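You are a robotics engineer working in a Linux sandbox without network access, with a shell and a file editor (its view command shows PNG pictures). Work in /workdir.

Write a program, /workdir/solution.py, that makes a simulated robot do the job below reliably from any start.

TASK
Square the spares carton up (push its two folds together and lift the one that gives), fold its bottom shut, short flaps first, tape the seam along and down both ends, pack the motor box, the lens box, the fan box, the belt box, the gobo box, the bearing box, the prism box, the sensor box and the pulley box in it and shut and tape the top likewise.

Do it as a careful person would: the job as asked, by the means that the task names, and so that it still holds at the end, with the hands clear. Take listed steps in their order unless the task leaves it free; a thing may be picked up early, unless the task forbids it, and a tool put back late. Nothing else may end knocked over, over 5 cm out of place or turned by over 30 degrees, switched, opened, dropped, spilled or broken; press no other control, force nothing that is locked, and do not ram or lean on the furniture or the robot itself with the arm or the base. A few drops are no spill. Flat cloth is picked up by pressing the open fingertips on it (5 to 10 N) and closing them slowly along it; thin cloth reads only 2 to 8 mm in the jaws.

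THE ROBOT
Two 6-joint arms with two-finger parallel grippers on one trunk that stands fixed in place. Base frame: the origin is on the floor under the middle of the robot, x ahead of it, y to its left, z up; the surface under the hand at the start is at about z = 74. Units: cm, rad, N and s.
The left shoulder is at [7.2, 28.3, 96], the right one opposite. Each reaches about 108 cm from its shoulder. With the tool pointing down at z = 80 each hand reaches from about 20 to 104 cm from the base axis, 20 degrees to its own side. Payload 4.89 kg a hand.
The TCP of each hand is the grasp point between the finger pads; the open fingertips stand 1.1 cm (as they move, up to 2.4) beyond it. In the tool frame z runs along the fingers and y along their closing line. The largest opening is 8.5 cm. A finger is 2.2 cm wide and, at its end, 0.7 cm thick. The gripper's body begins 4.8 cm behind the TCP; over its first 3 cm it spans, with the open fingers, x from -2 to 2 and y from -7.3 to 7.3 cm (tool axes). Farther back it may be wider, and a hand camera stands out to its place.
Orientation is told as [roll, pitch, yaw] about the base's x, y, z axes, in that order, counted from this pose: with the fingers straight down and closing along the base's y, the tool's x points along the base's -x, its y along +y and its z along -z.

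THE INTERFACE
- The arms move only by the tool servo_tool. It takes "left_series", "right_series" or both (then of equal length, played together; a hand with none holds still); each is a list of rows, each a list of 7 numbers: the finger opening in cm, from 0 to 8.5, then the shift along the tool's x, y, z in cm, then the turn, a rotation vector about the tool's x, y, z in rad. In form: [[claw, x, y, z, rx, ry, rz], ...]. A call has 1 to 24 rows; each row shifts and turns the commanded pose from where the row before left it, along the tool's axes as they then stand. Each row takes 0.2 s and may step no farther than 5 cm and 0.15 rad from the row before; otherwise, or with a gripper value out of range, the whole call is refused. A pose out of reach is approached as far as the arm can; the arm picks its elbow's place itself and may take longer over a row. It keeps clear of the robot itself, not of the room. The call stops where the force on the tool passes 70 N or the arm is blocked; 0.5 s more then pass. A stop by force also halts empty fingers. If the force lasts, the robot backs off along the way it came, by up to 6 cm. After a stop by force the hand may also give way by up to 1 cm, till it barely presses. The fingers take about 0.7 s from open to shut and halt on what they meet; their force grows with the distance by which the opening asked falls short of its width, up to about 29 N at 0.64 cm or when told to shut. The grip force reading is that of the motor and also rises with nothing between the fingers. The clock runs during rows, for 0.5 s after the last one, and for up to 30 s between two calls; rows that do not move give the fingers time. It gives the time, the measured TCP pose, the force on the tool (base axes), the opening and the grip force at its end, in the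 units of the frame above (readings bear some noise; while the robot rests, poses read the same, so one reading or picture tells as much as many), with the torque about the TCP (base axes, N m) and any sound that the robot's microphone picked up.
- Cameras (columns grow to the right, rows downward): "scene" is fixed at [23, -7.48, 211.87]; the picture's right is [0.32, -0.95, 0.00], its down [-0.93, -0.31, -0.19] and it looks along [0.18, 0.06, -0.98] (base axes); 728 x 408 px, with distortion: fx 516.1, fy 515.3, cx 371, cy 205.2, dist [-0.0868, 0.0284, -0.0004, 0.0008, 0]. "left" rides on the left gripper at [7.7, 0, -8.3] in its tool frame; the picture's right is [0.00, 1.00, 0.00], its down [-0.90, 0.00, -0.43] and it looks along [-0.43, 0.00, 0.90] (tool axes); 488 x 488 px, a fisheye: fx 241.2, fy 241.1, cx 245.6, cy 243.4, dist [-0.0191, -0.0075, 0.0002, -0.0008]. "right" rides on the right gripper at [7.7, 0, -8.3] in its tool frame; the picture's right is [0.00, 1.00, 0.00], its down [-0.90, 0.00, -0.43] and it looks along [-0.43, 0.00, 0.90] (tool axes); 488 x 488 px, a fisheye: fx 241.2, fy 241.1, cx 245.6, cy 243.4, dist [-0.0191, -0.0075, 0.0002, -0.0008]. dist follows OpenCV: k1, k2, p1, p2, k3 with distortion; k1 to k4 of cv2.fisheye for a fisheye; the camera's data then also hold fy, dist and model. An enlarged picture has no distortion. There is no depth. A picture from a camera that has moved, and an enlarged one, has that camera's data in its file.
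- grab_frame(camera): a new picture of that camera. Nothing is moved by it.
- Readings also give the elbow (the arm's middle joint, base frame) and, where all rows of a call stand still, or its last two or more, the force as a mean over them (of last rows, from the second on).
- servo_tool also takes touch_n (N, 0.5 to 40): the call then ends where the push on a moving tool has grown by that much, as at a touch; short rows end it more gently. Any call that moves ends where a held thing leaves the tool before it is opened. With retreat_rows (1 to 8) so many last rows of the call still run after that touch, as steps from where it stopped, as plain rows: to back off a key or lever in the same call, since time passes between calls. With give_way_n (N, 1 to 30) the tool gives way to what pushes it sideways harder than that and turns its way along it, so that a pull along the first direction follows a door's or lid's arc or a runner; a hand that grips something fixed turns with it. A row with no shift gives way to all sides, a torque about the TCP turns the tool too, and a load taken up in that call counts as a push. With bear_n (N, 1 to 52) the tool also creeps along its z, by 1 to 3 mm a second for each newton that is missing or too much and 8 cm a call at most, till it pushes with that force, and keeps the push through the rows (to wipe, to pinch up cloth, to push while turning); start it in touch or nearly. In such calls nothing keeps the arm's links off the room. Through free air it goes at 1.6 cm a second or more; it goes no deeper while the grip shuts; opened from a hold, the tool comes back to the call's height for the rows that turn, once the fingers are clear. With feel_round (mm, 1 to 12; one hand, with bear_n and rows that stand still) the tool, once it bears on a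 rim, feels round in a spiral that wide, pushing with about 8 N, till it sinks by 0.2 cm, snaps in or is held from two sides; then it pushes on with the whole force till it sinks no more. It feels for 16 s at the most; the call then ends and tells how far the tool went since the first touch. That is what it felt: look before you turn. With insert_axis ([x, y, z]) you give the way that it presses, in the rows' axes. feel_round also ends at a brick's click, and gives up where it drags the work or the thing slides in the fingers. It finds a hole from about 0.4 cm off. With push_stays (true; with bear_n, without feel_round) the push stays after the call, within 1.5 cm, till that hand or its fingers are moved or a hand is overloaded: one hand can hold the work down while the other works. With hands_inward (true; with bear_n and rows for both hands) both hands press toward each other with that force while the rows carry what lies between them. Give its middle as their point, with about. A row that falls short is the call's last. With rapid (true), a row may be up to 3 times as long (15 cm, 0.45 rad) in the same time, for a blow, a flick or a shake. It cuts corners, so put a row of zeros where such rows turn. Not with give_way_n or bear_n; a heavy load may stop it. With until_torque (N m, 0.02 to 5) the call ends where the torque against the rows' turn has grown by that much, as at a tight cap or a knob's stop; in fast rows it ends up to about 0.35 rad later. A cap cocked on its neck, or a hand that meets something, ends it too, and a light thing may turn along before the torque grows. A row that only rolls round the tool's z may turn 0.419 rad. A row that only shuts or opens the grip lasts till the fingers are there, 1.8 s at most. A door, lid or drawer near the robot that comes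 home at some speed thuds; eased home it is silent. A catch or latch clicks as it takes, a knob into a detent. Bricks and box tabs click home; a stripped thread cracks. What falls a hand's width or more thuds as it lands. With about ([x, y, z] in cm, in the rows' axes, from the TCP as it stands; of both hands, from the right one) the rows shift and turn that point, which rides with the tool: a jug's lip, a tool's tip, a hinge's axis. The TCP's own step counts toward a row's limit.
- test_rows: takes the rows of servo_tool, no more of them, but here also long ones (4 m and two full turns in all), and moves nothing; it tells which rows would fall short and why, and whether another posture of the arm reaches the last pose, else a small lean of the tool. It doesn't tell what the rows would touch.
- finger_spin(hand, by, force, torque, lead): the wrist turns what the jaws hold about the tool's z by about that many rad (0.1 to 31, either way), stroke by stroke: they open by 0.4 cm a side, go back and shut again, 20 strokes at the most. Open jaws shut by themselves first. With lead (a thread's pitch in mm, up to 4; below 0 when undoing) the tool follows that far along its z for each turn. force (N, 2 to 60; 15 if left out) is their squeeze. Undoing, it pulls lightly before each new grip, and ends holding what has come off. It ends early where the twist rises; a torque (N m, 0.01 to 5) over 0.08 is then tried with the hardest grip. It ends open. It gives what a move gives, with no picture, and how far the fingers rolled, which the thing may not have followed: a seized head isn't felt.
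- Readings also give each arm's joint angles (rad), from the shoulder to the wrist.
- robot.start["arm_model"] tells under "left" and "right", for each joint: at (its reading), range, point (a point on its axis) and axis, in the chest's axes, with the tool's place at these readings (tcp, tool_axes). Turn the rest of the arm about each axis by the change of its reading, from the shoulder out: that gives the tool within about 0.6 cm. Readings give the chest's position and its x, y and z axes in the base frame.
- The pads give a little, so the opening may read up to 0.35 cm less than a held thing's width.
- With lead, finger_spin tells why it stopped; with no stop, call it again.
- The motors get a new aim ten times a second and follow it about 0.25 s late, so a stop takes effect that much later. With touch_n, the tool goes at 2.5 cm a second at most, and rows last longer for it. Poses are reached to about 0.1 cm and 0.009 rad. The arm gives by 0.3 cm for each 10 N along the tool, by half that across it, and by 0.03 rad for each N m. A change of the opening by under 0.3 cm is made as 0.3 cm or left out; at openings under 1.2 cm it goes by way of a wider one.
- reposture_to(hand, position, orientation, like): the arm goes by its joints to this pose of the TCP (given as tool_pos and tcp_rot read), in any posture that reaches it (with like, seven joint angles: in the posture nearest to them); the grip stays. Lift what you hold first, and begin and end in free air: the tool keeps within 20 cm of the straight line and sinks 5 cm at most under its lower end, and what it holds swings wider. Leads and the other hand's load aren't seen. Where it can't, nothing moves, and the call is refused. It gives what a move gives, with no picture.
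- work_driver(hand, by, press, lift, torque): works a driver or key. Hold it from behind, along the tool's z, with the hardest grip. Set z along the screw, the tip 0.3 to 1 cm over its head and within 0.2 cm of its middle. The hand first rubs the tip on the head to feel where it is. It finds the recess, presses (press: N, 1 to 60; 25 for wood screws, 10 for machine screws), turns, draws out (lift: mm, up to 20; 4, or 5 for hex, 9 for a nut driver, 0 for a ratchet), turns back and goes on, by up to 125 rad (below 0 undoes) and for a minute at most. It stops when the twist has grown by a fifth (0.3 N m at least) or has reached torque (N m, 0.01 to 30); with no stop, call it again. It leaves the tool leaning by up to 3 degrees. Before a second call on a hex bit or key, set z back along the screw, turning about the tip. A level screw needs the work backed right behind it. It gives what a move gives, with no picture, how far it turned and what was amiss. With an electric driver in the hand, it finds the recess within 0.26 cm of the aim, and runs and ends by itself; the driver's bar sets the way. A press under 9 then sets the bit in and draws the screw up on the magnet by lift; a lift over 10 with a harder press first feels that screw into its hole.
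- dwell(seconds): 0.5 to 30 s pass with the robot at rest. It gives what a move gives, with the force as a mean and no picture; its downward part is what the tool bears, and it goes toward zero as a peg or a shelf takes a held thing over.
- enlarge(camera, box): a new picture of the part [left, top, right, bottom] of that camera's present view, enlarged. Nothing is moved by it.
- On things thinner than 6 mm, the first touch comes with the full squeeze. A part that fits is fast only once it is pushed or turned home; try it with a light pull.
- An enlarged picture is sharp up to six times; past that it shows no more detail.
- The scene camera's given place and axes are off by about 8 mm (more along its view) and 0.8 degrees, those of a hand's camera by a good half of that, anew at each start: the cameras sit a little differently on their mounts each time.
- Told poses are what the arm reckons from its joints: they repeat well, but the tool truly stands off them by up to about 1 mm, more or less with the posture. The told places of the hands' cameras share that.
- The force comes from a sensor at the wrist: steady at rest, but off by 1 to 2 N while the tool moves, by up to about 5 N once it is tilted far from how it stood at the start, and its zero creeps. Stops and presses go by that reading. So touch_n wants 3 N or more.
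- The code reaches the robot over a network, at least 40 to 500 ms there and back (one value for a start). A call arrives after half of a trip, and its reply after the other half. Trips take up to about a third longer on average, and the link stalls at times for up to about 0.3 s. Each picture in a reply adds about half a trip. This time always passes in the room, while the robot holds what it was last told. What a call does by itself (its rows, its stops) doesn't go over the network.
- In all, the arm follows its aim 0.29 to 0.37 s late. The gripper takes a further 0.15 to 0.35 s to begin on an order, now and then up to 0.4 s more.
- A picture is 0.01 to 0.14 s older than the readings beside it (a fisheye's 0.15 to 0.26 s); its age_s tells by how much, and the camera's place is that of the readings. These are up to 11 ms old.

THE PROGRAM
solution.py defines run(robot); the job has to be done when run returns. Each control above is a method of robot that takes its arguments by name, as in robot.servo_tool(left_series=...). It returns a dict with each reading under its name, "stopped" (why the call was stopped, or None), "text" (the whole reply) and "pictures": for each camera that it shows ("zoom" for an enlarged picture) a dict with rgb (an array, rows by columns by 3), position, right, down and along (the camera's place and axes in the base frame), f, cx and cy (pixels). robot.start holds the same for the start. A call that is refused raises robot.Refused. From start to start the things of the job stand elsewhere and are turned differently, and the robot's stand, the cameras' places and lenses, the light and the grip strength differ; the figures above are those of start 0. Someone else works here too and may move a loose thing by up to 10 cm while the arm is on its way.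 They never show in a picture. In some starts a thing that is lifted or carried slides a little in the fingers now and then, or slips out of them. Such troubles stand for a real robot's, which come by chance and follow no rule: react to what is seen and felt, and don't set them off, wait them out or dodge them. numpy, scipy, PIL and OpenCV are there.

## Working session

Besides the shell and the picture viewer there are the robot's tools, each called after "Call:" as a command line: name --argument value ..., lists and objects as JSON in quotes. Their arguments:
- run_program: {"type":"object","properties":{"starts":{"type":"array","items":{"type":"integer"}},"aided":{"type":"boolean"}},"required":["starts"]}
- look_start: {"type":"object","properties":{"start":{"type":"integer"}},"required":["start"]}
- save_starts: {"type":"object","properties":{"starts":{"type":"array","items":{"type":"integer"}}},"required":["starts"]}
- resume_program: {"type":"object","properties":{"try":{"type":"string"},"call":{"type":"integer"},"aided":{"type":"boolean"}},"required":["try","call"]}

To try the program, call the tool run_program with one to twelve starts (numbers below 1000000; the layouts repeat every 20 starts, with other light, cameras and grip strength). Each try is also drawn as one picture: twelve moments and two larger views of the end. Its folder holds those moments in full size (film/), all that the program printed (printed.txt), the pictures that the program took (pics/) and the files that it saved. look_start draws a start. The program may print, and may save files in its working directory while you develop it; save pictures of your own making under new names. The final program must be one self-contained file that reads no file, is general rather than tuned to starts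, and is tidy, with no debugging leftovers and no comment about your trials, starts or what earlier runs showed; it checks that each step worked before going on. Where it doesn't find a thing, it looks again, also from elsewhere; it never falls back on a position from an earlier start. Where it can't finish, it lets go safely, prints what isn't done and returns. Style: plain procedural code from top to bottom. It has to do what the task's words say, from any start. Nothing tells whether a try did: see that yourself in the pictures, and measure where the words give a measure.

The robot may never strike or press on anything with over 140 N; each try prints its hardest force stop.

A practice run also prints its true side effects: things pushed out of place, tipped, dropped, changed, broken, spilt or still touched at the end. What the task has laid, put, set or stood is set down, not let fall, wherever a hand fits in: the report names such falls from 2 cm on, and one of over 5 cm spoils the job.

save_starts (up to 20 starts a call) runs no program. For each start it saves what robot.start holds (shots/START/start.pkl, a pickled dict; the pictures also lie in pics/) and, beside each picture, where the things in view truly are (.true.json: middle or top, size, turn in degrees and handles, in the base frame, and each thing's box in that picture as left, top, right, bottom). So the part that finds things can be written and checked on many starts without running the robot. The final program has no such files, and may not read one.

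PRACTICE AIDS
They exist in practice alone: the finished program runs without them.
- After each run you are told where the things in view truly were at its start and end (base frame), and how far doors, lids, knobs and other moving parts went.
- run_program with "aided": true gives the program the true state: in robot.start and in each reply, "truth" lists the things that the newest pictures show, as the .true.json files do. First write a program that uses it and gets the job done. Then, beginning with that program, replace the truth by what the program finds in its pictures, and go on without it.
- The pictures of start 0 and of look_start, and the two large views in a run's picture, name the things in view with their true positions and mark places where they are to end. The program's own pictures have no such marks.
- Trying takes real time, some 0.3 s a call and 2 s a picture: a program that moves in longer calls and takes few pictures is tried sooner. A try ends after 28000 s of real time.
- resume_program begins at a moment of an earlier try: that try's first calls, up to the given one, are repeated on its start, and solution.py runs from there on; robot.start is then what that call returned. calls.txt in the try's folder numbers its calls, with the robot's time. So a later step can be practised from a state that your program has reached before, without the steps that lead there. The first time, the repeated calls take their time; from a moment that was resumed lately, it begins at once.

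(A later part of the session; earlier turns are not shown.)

Call:
run_program --starts '[200,201,202,203,204,205,206,207,208,209,210,211]' --aided true

```text
start 200: the program ran to its end; ended at 1314 s after 830 calls; force stops 0; side effects: none; picture: runs/097_start200/film.png
truly, at the start (base frame, cm): spares carton middle [46.0, -9.5, 74.2], turned -90.0 degrees; motor box middle [63.1, 11.8, 75.8], turned 100.0 degrees; spares carton inside top [41.8, -9.5, 81.8], turned -90.0 degrees; lens box middle [52.2, 30.8, 75.6], turned 163.0 degrees; fan box middle [35.6, 8.6, 75.2], turned 58.0 degrees; belt box middle [70.4, 11.7, 75.1], turned 138.0 degrees; gobo box middle [49.8, 12.4, 75.0], turned -85.0 degrees; bearing box middle [64.1, -5.2, 75.4], turned -148.0 degrees; prism box middle [38.6, 20.4, 75.5], turned 104.0 degrees; sensor box middle [62.1, 26.1, 75.0], turned 176.0 degrees; pulley box middle [48.8, 21.8, 75.3], turned -110.0 degrees; spares carton back top flap middle [54.6, -24.5, 75.1], turned to 0.0 degrees (shut 90.0, open 0.0); spares carton front top flap middle [54.6, -9.5, 74.2], turned to 0.0 degrees (shut 90.0, open 0.0); spares carton left top flap middle [54.2, -6.0, 74.8], turned to 0.0 degrees (shut 90.0, open 0.0); spares carton back wall middle [46.0, -24.5, 75.1], turned to 178.0 degrees (shut 90.0, open 0.0); spares carton left wall middle [46.0, -6.0, 74.8], turned to 2.0 degrees (shut 90.0, open 0.0)
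truly, at the end (base frame, cm): spares carton middle [56.4, -10.5, 79.0], turned -56.0 degrees; spares carton right top flap middle [54.2, -21.2, 83.4], turned to 90.0 degrees (shut 90.0, open 0.0); spares carton left top flap middle [46.1, -8.9, 83.4], turned to 90.0 degrees (shut 90.0, open 0.0); spares carton right wall middle [56.5, -24.3, 79.0], turned to 87.7 degrees (shut 90.0, open 0.0); spares carton left wall middle [43.9, -5.8, 79.0], turned to 87.7 degrees (shut 90.0, open 0.0); spares carton back top flap middle [47.1, -17.5, 83.8], turned to 90.3 degrees (shut 90.0, open 0.0); spares carton front top flap middle [53.2, -12.6, 83.8], turned to 90.3 degrees (shut 90.0, open 0.0); red tape gun middle [49.6, -46.7, 76.9], turned 6.0 degrees; spares carton back wall middle [44.0, -19.6, 79.0], turned to 92.3 degrees (shut 90.0, open 0.0); carton leaflet middle [88.9, -15.0, 87.3], turned -90.0 degrees
truly, parts that move: spares carton back top flap turns from 90 (shut) to 0 (open) degrees: 0 at the start, 0 to 90.4 on the way, 90.3 at the end; spares carton front top flap turns from 90 (shut) to 0 (open) degrees: 0 at the start, 0 to 90.3 on the way, 90.3 at the end; spares carton left top flap turns from 90 (shut) to 0 (open) degrees: 0 at the start, 0 to 91.2 on the way, 90 at the end; spares carton back wall turns from 90 (shut) to 0 (open) degrees: 178 at the start, 70.3 to 178 on the way, 92.3 at the end; spares carton left wall turns from 90 (shut) to 0 (open) degrees: 2 at the start, 2 to 109.7 on the way, 87.7 at the end; spares carton left bottom flap turns from 90 (shut) to 0 (open) degrees: 0 at the start, 0 to 91.6 on the way, 89.7 at the end; spares carton right top flap turns from 90 (shut) to 0 (open) degrees: -0 at the start, -0 to 90.9 on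 the way, 90 at the end; spares carton right wall turns from 90 (shut) to 0 (open) degrees: 2 at the start, 2 to 90.7 on the way, 87.7 at the end
The taping was broken off because the tape gun slid too far in the jaws.
The carton is packed, and taped at the bottom and the top.

start 201: the program ran to its end; ended at 1267 s after 755 calls; force stops 0; side effects: none; picture: runs/097_start201/film.png
truly, at the start (base frame, cm): spares carton middle [33.5, -19.1, 74.2], turned -72.0 degrees; motor box middle [63.7, 5.4, 75.8], turned 55.0 degrees; spares carton inside top [29.5, -20.4, 81.8], turned -72.0 degrees; lens box middle [42.8, 3.0, 75.6], turned -18.0 degrees; fan box middle [60.6, 13.6, 75.2], turned 136.0 degrees; belt box middle [36.9, 10.7, 75.1], turned 36.0 degrees; gobo box middle [57.6, -7.7, 75.0], turned -6.0 degrees; bearing box middle [49.2, 9.7, 75.4], turned -174.0 degrees; prism box middle [49.7, 19.6, 75.5], turned 31.0 degrees; sensor box middle [52.4, -19.4, 75.0], turned 176.0 degrees; pulley box middle [47.1, -4.0, 75.3], turned -54.0 degrees; carton leaflet middle [78.9, -30.7, 87.3], turned -84.0 degrees; spares carton left top flap middle [40.3, -13.2, 74.8], turned to 0.0 degrees (shut 90.0, open 0.0); spares carton back top flap middle [46.4, -30.7, 75.1], turned to 0.0 degrees (shut 90.0, open 0.0); spares carton front top flap middle [41.7, -16.4, 74.2], turned to 0.0 degrees (shut 90.0, open 0.0); red tape gun middle [44.4, -62.5, 76.9], turned -15.0 degrees
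truly, at the end (base frame, cm): spares carton middle [56.4, -10.4, 79.0], turned -55.0 degrees; spares carton right top flap middle [54.3, -21.1, 83.4], turned to 89.9 degrees (shut 90.0, open 0.0); spares carton left top flap middle [46.1, -8.8, 83.4], turned to 89.9 degrees (shut 90.0, open 0.0); spares carton right wall middle [56.6, -24.2, 79.0], turned to 88.1 degrees (shut 90.0, open 0.0); spares carton left wall middle [43.9, -5.8, 79.0], turned to 88.1 degrees (shut 90.0, open 0.0); spares carton back top flap middle [47.2, -17.3, 83.8], turned to 90.2 degrees (shut 90.0, open 0.0); spares carton front top flap middle [53.3, -12.6, 83.8], turned to 90.1 degrees (shut 90.0, open 0.0); carton leaflet middle [78.9, -30.7, 87.3], turned -84.0 degrees; spares carton back wall middle [44.0, -19.5, 79.0], turned to 91.9 degrees (shut 90.0, open 0.0); red tape gun middle [44.1, -62.2, 76.9], turned -16.0 degrees
truly, parts that move: spares carton left top flap turns from 90 (shut) to 0 (open) degrees: 0 at the start, 0 to 91.8 on the way, 89.9 at the end; spares carton back top flap turns from 90 (shut) to 0 (open) degrees: 0 at the start, 0 to 90.4 on the way, 90.2 at the end; spares carton front top flap turns from 90 (shut) to 0 (open) degrees: 0 at the start, 0 to 90.1 on the way, 90.1 at the end; spares carton right wall turns from 90 (shut) to 0 (open) degrees: 2 at the start, 2 to 89.2 on the way, 88.1 at the end; spares carton left wall turns from 90 (shut) to 0 (open) degrees: 2 at the start, 2 to 109.3 on the way, 88.1 at the end; spares carton right top flap turns from 90 (shut) to 0 (open) degrees: -0 at the start, -0 to 91 on the way, 89.9 at the end; spares carton back wall turns from 90 (shut) to 0 (open) degrees: 178 at the start, 70.7 to 178 on the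 way, 91.9 at the end; spares carton right bottom flap turns from 90 (shut) to 0 (open) degrees: -0 at the start, -0 to 92.2 on the way, 89.7 at the end
The carton is packed, and taped at the bottom and the top.

start 202: the program ran to its end; ended at 1556 s after 764 calls; force stops 0; side effects: none; picture: runs/097_start202/film.png
truly, at the start (base frame, cm): spares carton middle [52.3, -21.5, 74.2], turned -83.0 degrees; motor box middle [70.0, 3.0, 75.8], turned 0.0 degrees; spares carton inside top [48.1, -22.0, 81.8], turned -83.0 degrees; lens box middle [78.8, 9.7, 75.6], turned 93.0 degrees; fan box middle [46.1, 18.0, 75.2], turned -71.0 degrees; belt box middle [55.7, 12.4, 75.1], turned 49.0 degrees; gobo box middle [62.3, 25.5, 75.0], turned 76.0 degrees; bearing box middle [80.1, -0.8, 75.4], turned -131.0 degrees; prism box middle [54.9, 22.0, 75.5], turned 81.0 degrees; sensor box middle [41.7, -2.6, 75.0], turned -108.0 degrees; pulley box middle [51.1, 0.7, 75.3], turned -124.0 degrees; spares carton back top flap middle [62.7, -35.4, 75.1], turned to 0.0 degrees (shut 90.0, open 0.0); spares carton back wall middle [54.1, -36.4, 75.1], turned to 178.0 degrees (shut 90.0, open 0.0); red tape gun middle [56.0, -57.1, 76.9], turned 20.0 degrees; spares carton back bottom flap middle [45.5, -37.4, 75.1], turned to 0.0 degrees (shut 90.0, open 0.0); spares carton front top flap middle [60.9, -20.5, 74.2], turned to 0.0 degrees (shut 90.0, open 0.0)
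truly, at the end (base frame, cm): spares carton middle [56.5, -10.6, 79.0], turned -57.0 degrees; spares carton right top flap middle [54.2, -21.3, 83.4], turned to 90.0 degrees (shut 90.0, open 0.0); spares carton left top flap middle [46.3, -8.9, 83.4], turned to 90.0 degrees (shut 90.0, open 0.0); spares carton right wall middle [56.4, -24.4, 79.0], turned to 87.8 degrees (shut 90.0, open 0.0); spares carton left wall middle [44.1, -5.7, 79.0], turned to 87.8 degrees (shut 90.0, open 0.0); spares carton back top flap middle [47.2, -17.4, 83.8], turned to 90.3 degrees (shut 90.0, open 0.0); spares carton front top flap middle [53.3, -12.7, 83.8], turned to 90.3 degrees (shut 90.0, open 0.0); spares carton back wall middle [44.0, -19.5, 79.0], turned to 92.2 degrees (shut 90.0, open 0.0); red tape gun middle [55.7, -57.5, 76.9], turned 21.0 degrees; carton leaflet middle [94.8, -29.4, 87.3], turned -92.0 degrees
truly, parts that move: spares carton back top flap turns from 90 (shut) to 0 (open) degrees: 0 at the start, 0 to 90.4 on the way, 90.3 at the end; spares carton back wall turns from 90 (shut) to 0 (open) degrees: 178 at the start, 70.4 to 178 on the way, 92.2 at the end; spares carton back bottom flap turns from 90 (shut) to 0 (open) degrees: 0 at the start, 0 to 90.3 on the way, 90 at the end; spares carton front top flap turns from 90 (shut) to 0 (open) degrees: 0 at the start, 0 to 90.3 on the way, 90.3 at the end; spares carton left top flap turns from 90 (shut) to 0 (open) degrees: 0 at the start, 0 to 91.5 on the way, 90 at the end; spares carton left wall turns from 90 (shut) to 0 (open) degrees: 2 at the start, 2 to 109.6 on the way, 87.8 at the end; spares carton left bottom flap turns from 90 (shut) to 0 (open) degrees: 0 at the start, 0 to 92.8 on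 the way, 89.7 at the end; spares carton right wall turns from 90 (shut) to 0 (open) degrees: 2 at the start, 2 to 90.2 on the way, 87.8 at the end
The carton is packed, and taped at the bottom and the top.

start 203: the program ran to its end; ended at 1222 s after 746 calls; force stops 0; side effects: none; picture: runs/097_start203/film.png
truly, at the start (base frame, cm): spares carton middle [50.0, -22.2, 74.2], turned -72.0 degrees; motor box middle [56.9, 13.8, 75.8], turned -168.0 degrees; spares carton inside top [46.0, -23.6, 81.8], turned -72.0 degrees; lens box middle [43.0, 15.8, 75.6], turned 17.0 degrees; fan box middle [67.1, -15.1, 75.2], turned 47.0 degrees; belt box middle [71.0, -6.6, 75.1], turned -129.0 degrees; gobo box middle [41.1, 5.8, 75.0], turned 103.0 degrees; bearing box middle [55.0, -3.4, 75.4], turned 86.0 degrees; prism box middle [65.4, 8.4, 75.5], turned 27.0 degrees; sensor box middle [41.5, -2.2, 75.0], turned -95.0 degrees; pulley box middle [49.7, 8.3, 75.3], turned 84.0 degrees; red tape gun middle [56.6, -55.0, 76.9], turned 7.0 degrees; spares carton back wall middle [54.8, -36.4, 75.1], turned to 178.0 degrees (shut 90.0, open 0.0); spares carton back top flap middle [62.9, -33.7, 75.1], turned to 0.0 degrees (shut 90.0, open 0.0); spares carton back bottom flap middle [46.6, -39.2, 75.1], turned to 0.0 degrees (shut 90.0, open 0.0); spares carton left top flap middle [56.7, -16.3, 74.8], turned to 0.0 degrees (shut 90.0, open 0.0)
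truly, at the end (base frame, cm): spares carton middle [56.5, -10.6, 79.0], turned -56.0 degrees; spares carton right top flap middle [54.3, -21.2, 83.4], turned to 89.9 degrees (shut 90.0, open 0.0); spares carton left top flap middle [46.2, -8.9, 83.4], turned to 89.9 degrees (shut 90.0, open 0.0); spares carton left wall middle [44.0, -5.8, 79.0], turned to 88.2 degrees (shut 90.0, open 0.0); spares carton right wall middle [56.5, -24.3, 79.0], turned to 88.2 degrees (shut 90.0, open 0.0); spares carton back top flap middle [47.2, -17.4, 83.8], turned to 90.2 degrees (shut 90.0, open 0.0); spares carton front top flap middle [53.4, -12.7, 83.8], turned to 90.2 degrees (shut 90.0, open 0.0); spares carton back wall middle [44.0, -19.5, 79.0], turned to 91.8 degrees (shut 90.0, open 0.0); red tape gun middle [56.3, -55.2, 76.9], turned 6.0 degrees; carton leaflet middle [93.8, -23.2, 87.3], turned -88.0 degrees
truly, parts that move: spares carton back wall turns from 90 (shut) to 0 (open) degrees: 178 at the start, 70.7 to 178 on the way, 91.8 at the end; spares carton back top flap turns from 90 (shut) to 0 (open) degrees: 0 at the start, 0 to 90.4 on the way, 90.2 at the end; spares carton back bottom flap turns from 90 (shut) to 0 (open) degrees: 0 at the start, 0 to 90.3 on the way, 90 at the end; spares carton left top flap turns from 90 (shut) to 0 (open) degrees: 0 at the start, 0 to 91.2 on the way, 89.9 at the end; spares carton left wall turns from 90 (shut) to 0 (open) degrees: 2 at the start, 2 to 109.3 on the way, 88.2 at the end; spares carton front top flap turns from 90 (shut) to 0 (open) degrees: 0 at the start, 0 to 90.2 on the way, 90.2 at the end; spares carton left bottom flap turns from 90 (shut) to 0 (open) degrees: 0 at the start, 0 to 91.9 on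 the way, 89.7 at the end; spares carton front bottom flap turns from 90 (shut) to 0 (open) degrees: 0 at the start, 0 to 90.4 on the way, 90 at the end
The carton is packed, and taped at the bottom and the top.

start 204: the program ran to its end; ended at 1351 s after 734 calls; force stops 0; side effects: none; picture: runs/097_start204/film.png
truly, at the start (base frame, cm): spares carton middle [47.3, -12.9, 74.2], turned -54.0 degrees; motor box middle [64.8, 5.4, 75.8], turned 167.0 degrees; spares carton inside top [44.0, -15.4, 81.8], turned -54.0 degrees; lens box middle [59.9, 19.5, 75.6], turned 146.0 degrees; fan box middle [78.7, 20.0, 75.2], turned 9.0 degrees; belt box middle [69.6, -3.3, 75.1], turned -30.0 degrees; gobo box middle [55.3, 6.9, 75.0], turned -56.0 degrees; bearing box middle [54.5, 35.9, 75.4], turned -169.0 degrees; prism box middle [37.5, 11.8, 75.5], turned 49.0 degrees; sensor box middle [68.3, 22.5, 75.0], turned 178.0 degrees; pulley box middle [44.0, 19.6, 75.3], turned 67.0 degrees; spares carton back wall middle [56.2, -25.0, 75.1], turned to 178.0 degrees (shut 90.0, open 0.0); spares carton back top flap middle [63.2, -19.8, 75.1], turned to 0.0 degrees (shut 90.0, open 0.0); spares carton front top flap middle [54.3, -7.8, 74.2], turned to 0.0 degrees (shut 90.0, open 0.0); spares carton left wall middle [45.3, -10.1, 74.8], turned to 2.0 degrees (shut 90.0, open 0.0); spares carton left top flap middle [51.9, -5.2, 74.8], turned to 0.0 degrees (shut 90.0, open 0.0)
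truly, at the end (base frame, cm): spares carton middle [56.3, -10.1, 79.0], turned -56.0 degrees; spares carton right top flap middle [54.2, -20.8, 83.4], turned to 90.0 degrees (shut 90.0, open 0.0); spares carton left top flap middle [46.1, -8.5, 83.4], turned to 90.0 degrees (shut 90.0, open 0.0); spares carton right wall middle [56.4, -23.9, 79.0], turned to 88.0 degrees (shut 90.0, open 0.0); spares carton left wall middle [43.8, -5.4, 79.0], turned to 88.0 degrees (shut 90.0, open 0.0); spares carton back top flap middle [47.1, -17.0, 83.8], turned to 90.3 degrees (shut 90.0, open 0.0); spares carton front top flap middle [53.2, -12.3, 83.8], turned to 90.3 degrees (shut 90.0, open 0.0); red tape gun middle [62.1, -42.1, 76.9], turned -5.0 degrees; spares carton back wall middle [43.9, -19.2, 79.0], turned to 92.0 degrees (shut 90.0, open 0.0)
truly, parts that move: spares carton back wall turns from 90 (shut) to 0 (open) degrees: 178 at the start, 69.3 to 178 on the way, 92 at the end; spares carton back top flap turns from 90 (shut) to 0 (open) degrees: 0 at the start, 0 to 90.4 on the way, 90.3 at the end; spares carton front top flap turns from 90 (shut) to 0 (open) degrees: 0 at the start, 0 to 90.3 on the way, 90.3 at the end; spares carton left wall turns from 90 (shut) to 0 (open) degrees: 2 at the start, 2 to 110.7 on the way, 88 at the end; spares carton left top flap turns from 90 (shut) to 0 (open) degrees: 0 at the start, 0 to 91.1 on the way, 90 at the end; spares carton right top flap turns from 90 (shut) to 0 (open) degrees: -0 at the start, -0 to 90.8 on the way, 90 at the end; spares carton back bottom flap turns from 90 (shut) to 0 (open) degrees: 0 at the start, 0 to 90.3 on the way, 90 at the end; spares carton right bottom flap turns from 90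 (shut) to 0 (open) degrees: -0 at the start, -0 to 91.8 on the way, 89.7 at the end
The carton is packed, and taped at the bottom and the top.

start 205: the program ran to its end; ended at 1191 s after 757 calls; force stops 0; side effects: none; picture: runs/097_start205/film.png
truly, at the start (base frame, cm): motor box middle [59.2, 10.5, 75.8], turned 4.0 degrees; spares carton inside top [44.8, -35.6, 81.8], turned 9.0 degrees; lens box middle [49.5, 6.8, 75.6], turned -4.0 degrees; fan box middle [66.0, -7.9, 75.2], turned -18.0 degrees; belt box middle [53.0, -8.9, 75.1], turned -25.0 degrees; gobo box middle [71.1, 2.8, 75.0], turned -24.0 degrees; bearing box middle [67.1, 13.3, 75.4], turned -52.0 degrees; prism box middle [41.0, 10.9, 75.5], turned 15.0 degrees; sensor box middle [43.2, -7.3, 75.0], turned -155.0 degrees; pulley box middle [48.8, 17.4, 75.3], turned -62.0 degrees; spares carton front bottom flap middle [45.5, -40.0, 74.2], turned to 0.0 degrees (shut 90.0, open 0.0); spares carton back bottom flap middle [60.4, -37.6, 75.1], turned to 0.0 degrees (shut 90.0, open 0.0); spares carton left bottom flap middle [42.0, -40.2, 74.8], turned to 0.0 degrees (shut 90.0, open 0.0); spares carton back wall middle [59.0, -29.1, 75.1], turned to 178.0 degrees (shut 90.0, open 0.0); spares carton left wall middle [40.7, -32.0, 74.8], turned to 2.0 degrees (shut 90.0, open 0.0); spares carton front top flap middle [42.8, -22.9, 74.2], turned to 0.0 degrees (shut 90.0, open 0.0)
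truly, at the end (base frame, cm): spares carton middle [56.3, -10.5, 79.0], turned -56.0 degrees; spares carton right top flap middle [54.2, -21.2, 83.4], turned to 90.0 degrees (shut 90.0, open 0.0); spares carton left top flap middle [46.1, -8.8, 83.4], turned to 90.0 degrees (shut 90.0, open 0.0); spares carton right wall middle [56.4, -24.3, 79.0], turned to 87.6 degrees (shut 90.0, open 0.0); spares carton left wall middle [43.9, -5.8, 79.0], turned to 87.6 degrees (shut 90.0, open 0.0); spares carton back top flap middle [47.1, -17.4, 83.8], turned to 90.3 degrees (shut 90.0, open 0.0); spares carton front top flap middle [53.2, -12.6, 83.8], turned to 90.3 degrees (shut 90.0, open 0.0); spares carton back wall middle [44.0, -19.6, 79.0], turned to 92.4 degrees (shut 90.0, open 0.0); carton leaflet middle [87.5, -31.2, 87.3], turned -82.0 degrees; red tape gun middle [52.6, -66.1, 76.9], turned -1.0 degrees
truly, parts that move: spares carton front bottom flap turns from 90 (shut) to 0 (open) degrees: 0 at the start, 0 to 90.4 on the way, 90 at the end; spares carton back bottom flap turns from 90 (shut) to 0 (open) degrees: 0 at the start, 0 to 90.3 on the way, 90 at the end; spares carton left bottom flap turns from 90 (shut) to 0 (open) degrees: 0 at the start, 0 to 92.1 on the way, 89.7 at the end; spares carton back wall turns from 90 (shut) to 0 (open) degrees: 178 at the start, 70 to 178 on the way, 92.4 at the end; spares carton left wall turns from 90 (shut) to 0 (open) degrees: 2 at the start, 2 to 110 on the way, 87.6 at the end; spares carton front top flap turns from 90 (shut) to 0 (open) degrees: 0 at the start, 0 to 90.3 on the way, 90.3 at the end; spares carton left top flap turns from 90 (shut) to 0 (open) degrees: 0 at the start, 0 to 91.2 on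 the way, 90 at the end; spares carton back top flap turns from 90 (shut) to 0 (open) degrees: 0 at the start, 0 to 90.4 on the way, 90.3 at the end
The carton is packed, and taped at the bottom and the top.

start 206: the program ran to its end; ended at 1472 s after 889 calls; force stops 0; side effects: none; picture: runs/097_start206/film.png
truly, at the start (base frame, cm): spares carton middle [53.3, -23.9, 74.2], turned -100.0 degrees; motor box middle [69.0, 19.9, 75.8], turned 62.0 degrees; spares carton inside top [49.1, -23.1, 81.8], turned -100.0 degrees; lens box middle [71.2, -7.0, 75.6], turned -11.0 degrees; fan box middle [37.2, 12.9, 75.2], turned -106.0 degrees; belt box middle [47.3, -5.0, 75.1], turned -113.0 degrees; gobo box middle [42.8, 5.1, 75.0], turned -110.0 degrees; bearing box middle [51.2, 11.5, 75.4], turned -1.0 degrees; prism box middle [73.2, 5.0, 75.5], turned -143.0 degrees; sensor box middle [62.7, 9.2, 75.0], turned -107.0 degrees; pulley box middle [55.3, -6.6, 75.3], turned -88.0 degrees; spares carton back top flap middle [59.1, -40.2, 75.1], turned to 0.0 degrees (shut 90.0, open 0.0); spares carton front top flap middle [61.8, -25.4, 74.2], turned to 0.0 degrees (shut 90.0, open 0.0); spares carton back wall middle [50.6, -38.6, 75.1], turned to 178.0 degrees (shut 90.0, open 0.0); spares carton left top flap middle [62.0, -21.9, 74.8], turned to 0.0 degrees (shut 90.0, open 0.0); spares carton left wall middle [53.9, -20.4, 74.8], turned to 2.0 degrees (shut 90.0, open 0.0)
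truly, at the end (base frame, cm): spares carton middle [56.5, -10.6, 79.0], turned -56.0 degrees; spares carton right top flap middle [54.4, -21.2, 83.4], turned to 90.0 degrees (shut 90.0, open 0.0); spares carton left top flap middle [46.2, -8.9, 83.4], turned to 90.0 degrees (shut 90.0, open 0.0); spares carton right wall middle [56.6, -24.3, 79.0], turned to 88.3 degrees (shut 90.0, open 0.0); spares carton left wall middle [44.0, -5.8, 79.0], turned to 88.3 degrees (shut 90.0, open 0.0); spares carton back top flap middle [47.2, -17.4, 83.8], turned to 90.3 degrees (shut 90.0, open 0.0); spares carton front top flap middle [53.4, -12.7, 83.8], turned to 90.3 degrees (shut 90.0, open 0.0); spares carton back wall middle [44.1, -19.5, 79.0], turned to 91.7 degrees (shut 90.0, open 0.0); carton leaflet middle [89.1, -31.6, 87.3], turned -85.0 degrees; red tape gun middle [62.0, -65.0, 76.9], turned 13.0 degrees
truly, parts that move: spares carton back top flap turns from 90 (shut) to 0 (open) degrees: 0 at the start, 0 to 90.4 on the way, 90.3 at the end; spares carton front top flap turns from 90 (shut) to 0 (open) degrees: 0 at the start, 0 to 90.3 on the way, 90.3 at the end; spares carton back wall turns from 90 (shut) to 0 (open) degrees: 178 at the start, 69.8 to 178 on the way, 91.7 at the end; spares carton left top flap turns from 90 (shut) to 0 (open) degrees: 0 at the start, 0 to 91.6 on the way, 90 at the end; spares carton left wall turns from 90 (shut) to 0 (open) degrees: 2 at the start, 2 to 110.2 on the way, 88.3 at the end; spares carton right top flap turns from 90 (shut) to 0 (open) degrees: -0 at the start, -0 to 91.3 on the way, 90 at the end; spares carton right wall turns from 90 (shut) to 0 (open) degrees: 2 at the start, 2 to 110.2 on the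 way, 88.3 at the end; spares carton left bottom flap turns from 90 (shut) to 0 (open) degrees: 0 at the start, 0 to 92.9 on the way, 89.7 at the end
The carton is packed, and taped at the bottom and the top.

start 207: the program ran to its end; ended at 1204 s after 713 calls; force stops 0; side effects: none; picture: runs/097_start207/film.png
truly, at the start (base frame, cm): spares carton middle [40.5, -7.0, 74.2], turned -79.0 degrees; motor box middle [50.4, 11.2, 75.8], turned 31.0 degrees; spares carton inside top [36.4, -7.8, 81.8], turned -79.0 degrees; lens box middle [59.6, 32.7, 75.6], turned 45.0 degrees; fan box middle [33.6, 31.2, 75.2], turned -156.0 degrees; belt box middle [62.7, 2.6, 75.1], turned 71.0 degrees; gobo box middle [67.2, 21.8, 75.0], turned 51.0 degrees; bearing box middle [29.7, 16.8, 75.4], turned -19.0 degrees; prism box middle [36.6, 14.3, 75.5], turned 58.0 degrees; sensor box middle [48.2, 21.6, 75.0], turned 116.0 degrees; pulley box middle [51.8, 28.3, 75.3], turned 40.0 degrees; carton leaflet middle [81.7, -8.0, 87.3], turned -86.0 degrees; spares carton back top flap middle [51.8, -20.1, 75.1], turned to 0.0 degrees (shut 90.0, open 0.0); spares carton front top flap middle [49.0, -5.4, 74.2], turned to 0.0 degrees (shut 90.0, open 0.0); spares carton back wall middle [43.3, -21.7, 75.1], turned to 178.0 degrees (shut 90.0, open 0.0); spares carton left top flap middle [48.0, -2.0, 74.8], turned to 0.0 degrees (shut 90.0, open 0.0)
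truly, at the end (base frame, cm): spares carton middle [56.3, -6.5, 79.0], turned -56.0 degrees; spares carton right top flap middle [54.1, -17.2, 83.4], turned to 90.0 degrees (shut 90.0, open 0.0); spares carton left top flap middle [46.1, -4.8, 83.4], turned to 90.0 degrees (shut 90.0, open 0.0); spares carton right wall middle [56.4, -20.3, 79.0], turned to 87.4 degrees (shut 90.0, open 0.0); spares carton left wall middle [43.8, -1.8, 79.0], turned to 87.4 degrees (shut 90.0, open 0.0); spares carton back top flap middle [47.1, -13.4, 83.8], turned to 90.3 degrees (shut 90.0, open 0.0); spares carton front top flap middle [53.1, -8.6, 83.8], turned to 90.3 degrees (shut 90.0, open 0.0); red tape gun middle [49.2, -43.7, 76.9], turned 27.0 degrees; spares carton back wall middle [43.9, -15.6, 79.0], turned to 92.6 degrees (shut 90.0, open 0.0); carton leaflet middle [81.7, -8.0, 87.3], turned -86.0 degrees
truly, parts that move: spares carton back top flap turns from 90 (shut) to 0 (open) degrees: 0 at the start, 0 to 90.4 on the way, 90.3 at the end; spares carton front top flap turns from 90 (shut) to 0 (open) degrees: 0 at the start, 0 to 90.3 on the way, 90.3 at the end; spares carton back wall turns from 90 (shut) to 0 (open) degrees: 178 at the start, 70.2 to 178 on the way, 92.6 at the end; spares carton left top flap turns from 90 (shut) to 0 (open) degrees: 0 at the start, 0 to 91.1 on the way, 90 at the end; spares carton left wall turns from 90 (shut) to 0 (open) degrees: 2 at the start, 2 to 109.8 on the way, 87.4 at the end; spares carton right top flap turns from 90 (shut) to 0 (open) degrees: -0 at the start, -0 to 90.6 on the way, 90 at the end; spares carton right wall turns from 90 (shut) to 0 (open) degrees: 2 at the start, 2 to 90 on the way, 87.4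 at the end; spares carton back bottom flap turns from 90 (shut) to 0 (open) degrees: 0 at the start, -1.5 to 90.3 on the way, 90 at the end
The carton is packed, and taped at the bottom and the top.

start 208: the program ran to its end; ended at 1550 s after 795 calls; force stops 0; side effects: none; picture: runs/097_start208/film.png
truly, at the start (base frame, cm): spares carton middle [56.0, -12.6, 74.2], turned -56.0 degrees; motor box middle [53.6, 5.3, 75.8], turned 22.0 degrees; spares carton inside top [52.5, -14.9, 81.8], turned -56.0 degrees; lens box middle [57.5, 33.3, 75.6], turned 26.0 degrees; fan box middle [54.9, 18.3, 75.2], turned 149.0 degrees; belt box middle [72.6, 11.2, 75.1], turned -65.0 degrees; gobo box middle [78.3, 0.4, 75.0], turned 72.0 degrees; bearing box middle [46.5, 9.0, 75.4], turned 140.0 degrees; prism box middle [62.6, 6.3, 75.5], turned -172.0 degrees; sensor box middle [73.2, 24.6, 75.0], turned -26.0 degrees; pulley box middle [47.0, 16.2, 75.3], turned 175.0 degrees; spares carton back wall middle [64.4, -25.0, 75.1], turned to 178.0 degrees (shut 90.0, open 0.0); spares carton left wall middle [54.0, -9.7, 74.8], turned to 2.0 degrees (shut 90.0, open 0.0); spares carton front bottom flap middle [48.8, -17.4, 74.2], turned to 0.0 degrees (shut 90.0, open 0.0); spares carton back bottom flap middle [57.2, -29.8, 75.1], turned to 0.0 degrees (shut 90.0, open 0.0); spares carton left bottom flap middle [47.2, -14.3, 74.8], turned to 0.0 degrees (shut 90.0, open 0.0)
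truly, at the end (base frame, cm): spares carton middle [56.4, -10.6, 79.0], turned -56.0 degrees; spares carton left top flap middle [46.1, -8.9, 83.4], turned to 90.0 degrees (shut 90.0, open 0.0); spares carton right top flap middle [54.2, -21.2, 83.4], turned to 90.0 degrees (shut 90.0, open 0.0); spares carton left wall middle [43.9, -5.8, 79.0], turned to 88.3 degrees (shut 90.0, open 0.0); spares carton right wall middle [56.4, -24.4, 79.0], turned to 88.3 degrees (shut 90.0, open 0.0); spares carton back top flap middle [47.1, -17.4, 83.8], turned to 90.3 degrees (shut 90.0, open 0.0); spares carton front top flap middle [53.3, -12.7, 83.8], turned to 90.3 degrees (shut 90.0, open 0.0); spares carton back wall middle [43.9, -19.6, 79.0], turned to 91.7 degrees (shut 90.0, open 0.0); red tape gun middle [64.1, -54.9, 76.9], turned 15.0 degrees
truly, parts that move: spares carton back wall turns from 90 (shut) to 0 (open) degrees: 178 at the start, 69.7 to 178 on the way, 91.7 at the end; spares carton left wall turns from 90 (shut) to 0 (open) degrees: 2 at the start, 2 to 110.3 on the way, 88.3 at the end; spares carton front bottom flap turns from 90 (shut) to 0 (open) degrees: 0 at the start, 0 to 90.5 on the way, 90 at the end; spares carton back bottom flap turns from 90 (shut) to 0 (open) degrees: 0 at the start, 0 to 90.3 on the way, 90 at the end; spares carton left bottom flap turns from 90 (shut) to 0 (open) degrees: 0 at the start, 0 to 93.1 on the way, 89.7 at the end; spares carton left top flap turns from 90 (shut) to 0 (open) degrees: 0 at the start, 0 to 91.4 on the way, 90 at the end; spares carton back top flap turns from 90 (shut) to 0 (open) degrees: 0 at the start, 0 to 90.4 on the way, 90.3 at the end; spares carton front top flap turns from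 90 (shut) to 0 (open) degrees: 0 at the start, -0.2 to 90.3 on the way, 90.3 at the end
The carton is packed, and taped at the bottom and the top.

start 209: the program ran to its end; ended at 1303 s after 773 calls; force stops 0; side effects: none; picture: runs/097_start209/film.png
truly, at the start (base frame, cm): spares carton middle [51.0, -14.5, 74.2], turned -90.0 degrees; motor box middle [60.5, 3.3, 75.8], turned -61.0 degrees; spares carton inside top [46.8, -14.5, 81.8], turned -90.0 degrees; lens box middle [73.2, 3.4, 75.6], turned 12.0 degrees; fan box middle [70.1, -8.0, 75.2], turned 78.0 degrees; belt box middle [44.0, 7.1, 75.1], turned -100.0 degrees; gobo box middle [52.9, 26.8, 75.0], turned -88.0 degrees; bearing box middle [43.1, 12.5, 75.4], turned 3.0 degrees; prism box middle [54.5, 13.0, 75.5], turned 84.0 degrees; sensor box middle [71.1, 22.5, 75.0], turned 161.0 degrees; pulley box middle [50.8, -0.3, 75.3], turned 55.0 degrees; spares carton back top flap middle [59.6, -29.5, 75.1], turned to 0.0 degrees (shut 90.0, open 0.0); spares carton back wall middle [51.0, -29.5, 75.1], turned to 178.0 degrees (shut 90.0, open 0.0); spares carton front top flap middle [59.6, -14.5, 74.2], turned to 0.0 degrees (shut 90.0, open 0.0); spares carton left top flap middle [59.2, -11.0, 74.8], turned to 0.0 degrees (shut 90.0, open 0.0); spares carton left wall middle [51.0, -11.0, 74.8], turned to 2.0 degrees (shut 90.0, open 0.0)
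truly, at the end (base frame, cm): spares carton middle [56.4, -10.6, 79.0], turned -56.0 degrees; spares carton left top flap middle [46.1, -8.9, 83.4], turned to 90.0 degrees (shut 90.0, open 0.0); spares carton right top flap middle [54.2, -21.3, 83.4], turned to 90.0 degrees (shut 90.0, open 0.0); spares carton left wall middle [43.9, -5.8, 79.0], turned to 88.1 degrees (shut 90.0, open 0.0); spares carton right wall middle [56.4, -24.4, 79.0], turned to 88.1 degrees (shut 90.0, open 0.0); spares carton back top flap middle [47.1, -17.4, 83.8], turned to 90.3 degrees (shut 90.0, open 0.0); spares carton front top flap middle [53.2, -12.7, 83.8], turned to 90.3 degrees (shut 90.0, open 0.0); spares carton back wall middle [43.9, -19.6, 79.0], turned to 91.9 degrees (shut 90.0, open 0.0); red tape gun middle [54.7, -51.6, 76.9], turned 6.0 degrees; carton leaflet middle [93.9, -20.0, 87.3], turned -90.0 degrees
truly, parts that move: spares carton back top flap turns from 90 (shut) to 0 (open) degrees: 0 at the start, 0 to 90.4 on the way, 90.3 at the end; spares carton back wall turns from 90 (shut) to 0 (open) degrees: 178 at the start, 70.4 to 178 on the way, 91.9 at the end; spares carton front top flap turns from 90 (shut) to 0 (open) degrees: 0 at the start, 0 to 90.3 on the way, 90.3 at the end; spares carton left top flap turns from 90 (shut) to 0 (open) degrees: 0 at the start, 0 to 90.9 on the way, 90 at the end; spares carton left wall turns from 90 (shut) to 0 (open) degrees: 2 at the start, 2 to 109.6 on the way, 88.1 at the end; spares carton left bottom flap turns from 90 (shut) to 0 (open) degrees: 0 at the start, 0 to 92.6 on the way, 89.7 at the end; spares carton right wall turns from 90 (shut) to 0 (open) degrees: 2 at the start, 2 to 90.3 on the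 way, 88.1 at the end; spares carton right top flap turns from 90 (shut) to 0 (open) degrees: -0 at the start, -0 to 90.6 on the way, 90 at the end
The carton is packed, and taped at the bottom and the top.

start 210: the program ran to its end; ended at 1240 s after 778 calls; force stops 0; side effects: none; picture: runs/097_start210/film.png
truly, at the start (base frame, cm): spares carton middle [54.9, -19.9, 74.2], turned -104.0 degrees; motor box middle [41.2, -1.5, 75.8], turned -105.0 degrees; spares carton inside top [50.8, -18.9, 81.8], turned -104.0 degrees; lens box middle [56.5, 5.6, 75.6], turned -43.0 degrees; fan box middle [50.0, -2.8, 75.2], turned 107.0 degrees; belt box middle [38.0, 8.0, 75.1], turned -134.0 degrees; gobo box middle [64.3, 4.9, 75.0], turned 73.0 degrees; bearing box middle [38.5, 19.1, 75.4], turned 85.0 degrees; prism box middle [48.6, 16.5, 75.5], turned -125.0 degrees; sensor box middle [47.9, 24.6, 75.0], turned 70.0 degrees; pulley box middle [61.6, 21.0, 75.3], turned -163.0 degrees; carton leaflet middle [80.7, -21.0, 87.3], turned -94.0 degrees; spares carton back top flap middle [59.7, -36.5, 75.1], turned to 0.0 degrees (shut 90.0, open 0.0); spares carton front top flap middle [63.3, -21.9, 74.2], turned to 0.0 degrees (shut 90.0, open 0.0); spares carton left top flap middle [63.7, -18.4, 74.8], turned to 0.0 degrees (shut 90.0, open 0.0); spares carton back wall middle [51.3, -34.4, 75.1], turned to 178.0 degrees (shut 90.0, open 0.0)
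truly, at the end (base frame, cm): spares carton middle [56.4, -10.6, 79.0], turned -56.0 degrees; spares carton right top flap middle [54.3, -21.3, 83.4], turned to 90.0 degrees (shut 90.0, open 0.0); spares carton left top flap middle [46.1, -9.0, 83.4], turned to 90.0 degrees (shut 90.0, open 0.0); spares carton right wall middle [56.5, -24.4, 79.0], turned to 88.1 degrees (shut 90.0, open 0.0); spares carton left wall middle [43.9, -5.9, 79.0], turned to 88.1 degrees (shut 90.0, open 0.0); spares carton back top flap middle [47.1, -17.5, 83.8], turned to 90.3 degrees (shut 90.0, open 0.0); spares carton front top flap middle [53.3, -12.8, 83.8], turned to 90.3 degrees (shut 90.0, open 0.0); spares carton back wall middle [44.0, -19.7, 79.0], turned to 91.9 degrees (shut 90.0, open 0.0); carton leaflet middle [80.7, -21.0, 87.3], turned -94.0 degrees; red tape gun middle [52.9, -55.6, 76.9], turned 18.0 degrees
truly, parts that move: spares carton back top flap turns from 90 (shut) to 0 (open) degrees: 0 at the start, 0 to 90.4 on the way, 90.3 at the end; spares carton front top flap turns from 90 (shut) to 0 (open) degrees: 0 at the start, 0 to 90.3 on the way, 90.3 at the end; spares carton left top flap turns from 90 (shut) to 0 (open) degrees: 0 at the start, 0 to 91.1 on the way, 90 at the end; spares carton back wall turns from 90 (shut) to 0 (open) degrees: 178 at the start, 69.9 to 178 on the way, 91.9 at the end; spares carton left wall turns from 90 (shut) to 0 (open) degrees: 2 at the start, 2 to 110.1 on the way, 88.1 at the end; spares carton left bottom flap turns from 90 (shut) to 0 (open) degrees: 0 at the start, 0 to 93.2 on the way, 89.7 at the end; spares carton front bottom flap turns from 90 (shut) to 0 (open) degrees: 0 at the start, 0 to 90.4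 on the way, 90 at the end; spares carton right wall turns from 90 (shut) to 0 (open) degrees: 2 at the start, 2 to 89.7 on the way, 88.1 at the end
The carton is packed, and taped at the bottom and the top.

start 211: the program ran to its end; ended at 1235 s after 747 calls; force stops 0; side effects: none; picture: runs/097_start211/film.png
truly, at the start (base frame, cm): spares carton middle [40.1, -27.4, 74.2], turned -56.0 degrees; motor box middle [36.1, -5.7, 75.8], turned -121.0 degrees; spares carton inside top [36.5, -29.7, 81.8], turned -56.0 degrees; lens box middle [65.3, -6.7, 75.6], turned 130.0 degrees; fan box middle [56.4, 1.8, 75.2], turned 169.0 degrees; belt box middle [66.7, 5.2, 75.1], turned 162.0 degrees; gobo box middle [37.3, 15.5, 75.0], turned -40.0 degrees; bearing box middle [46.9, 16.2, 75.4], turned 150.0 degrees; prism box middle [55.8, -17.0, 75.5], turned -173.0 degrees; sensor box middle [50.3, -5.2, 75.0], turned -117.0 degrees; pulley box middle [35.5, 5.4, 75.3], turned 162.0 degrees; spares carton back wall middle [48.4, -39.8, 75.1], turned to 178.0 degrees (shut 90.0, open 0.0); spares carton back top flap middle [55.5, -35.1, 75.1], turned to 0.0 degrees (shut 90.0, open 0.0); spares carton back bottom flap middle [41.2, -44.6, 75.1], turned to 0.0 degrees (shut 90.0, open 0.0); red tape gun middle [59.6, -63.5, 76.9], turned 26.0 degrees; spares carton front top flap middle [47.2, -22.6, 74.2], turned to 0.0 degrees (shut 90.0, open 0.0)
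truly, at the end (base frame, cm): spares carton middle [56.5, -10.6, 79.0], turned -56.0 degrees; spares carton right top flap middle [54.3, -21.3, 83.4], turned to 90.0 degrees (shut 90.0, open 0.0); spares carton left top flap middle [46.3, -9.0, 83.4], turned to 90.0 degrees (shut 90.0, open 0.0); spares carton right wall middle [56.5, -24.4, 79.0], turned to 87.6 degrees (shut 90.0, open 0.0); spares carton left wall middle [44.0, -5.9, 79.0], turned to 87.6 degrees (shut 90.0, open 0.0); spares carton back top flap middle [47.2, -17.6, 83.8], turned to 90.3 degrees (shut 90.0, open 0.0); spares carton front top flap middle [53.3, -12.7, 83.8], turned to 90.3 degrees (shut 90.0, open 0.0); spares carton back wall middle [44.1, -19.7, 79.0], turned to 92.4 degrees (shut 90.0, open 0.0); carton leaflet middle [85.6, -23.7, 87.3], turned -96.0 degrees; red tape gun middle [59.4, -63.6, 76.9], turned 27.0 degrees
truly, parts that move: spares carton back wall turns from 90 (shut) to 0 (open) degrees: 178 at the start, 69.2 to 178 on the way, 92.4 at the end; spares carton back top flap turns from 90 (shut) to 0 (open) degrees: 0 at the start, 0 to 90.4 on the way, 90.3 at the end; spares carton back bottom flap turns from 90 (shut) to 0 (open) degrees: 0 at the start, -0.5 to 90.3 on the way, 90 at the end; spares carton front top flap turns from 90 (shut) to 0 (open) degrees: 0 at the start, 0 to 90.3 on the way, 90.3 at the end; spares carton left top flap turns from 90 (shut) to 0 (open) degrees: 0 at the start, 0 to 91.4 on the way, 90 at the end; spares carton left wall turns from 90 (shut) to 0 (open) degrees: 2 at the start, 2 to 110.8 on the way, 87.6 at the end; spares carton front bottom flap turns from 90 (shut) to 0 (open) degrees: 0 at the start, 0 to 90.4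 on the way, 90 at the end; spares carton right top flap turns from 90 (shut) to 0 (open) degrees: -0 at the start, -0 to 90.8 on the way, 90 at the end
The carton is packed, and taped at the bottom and the top.
```

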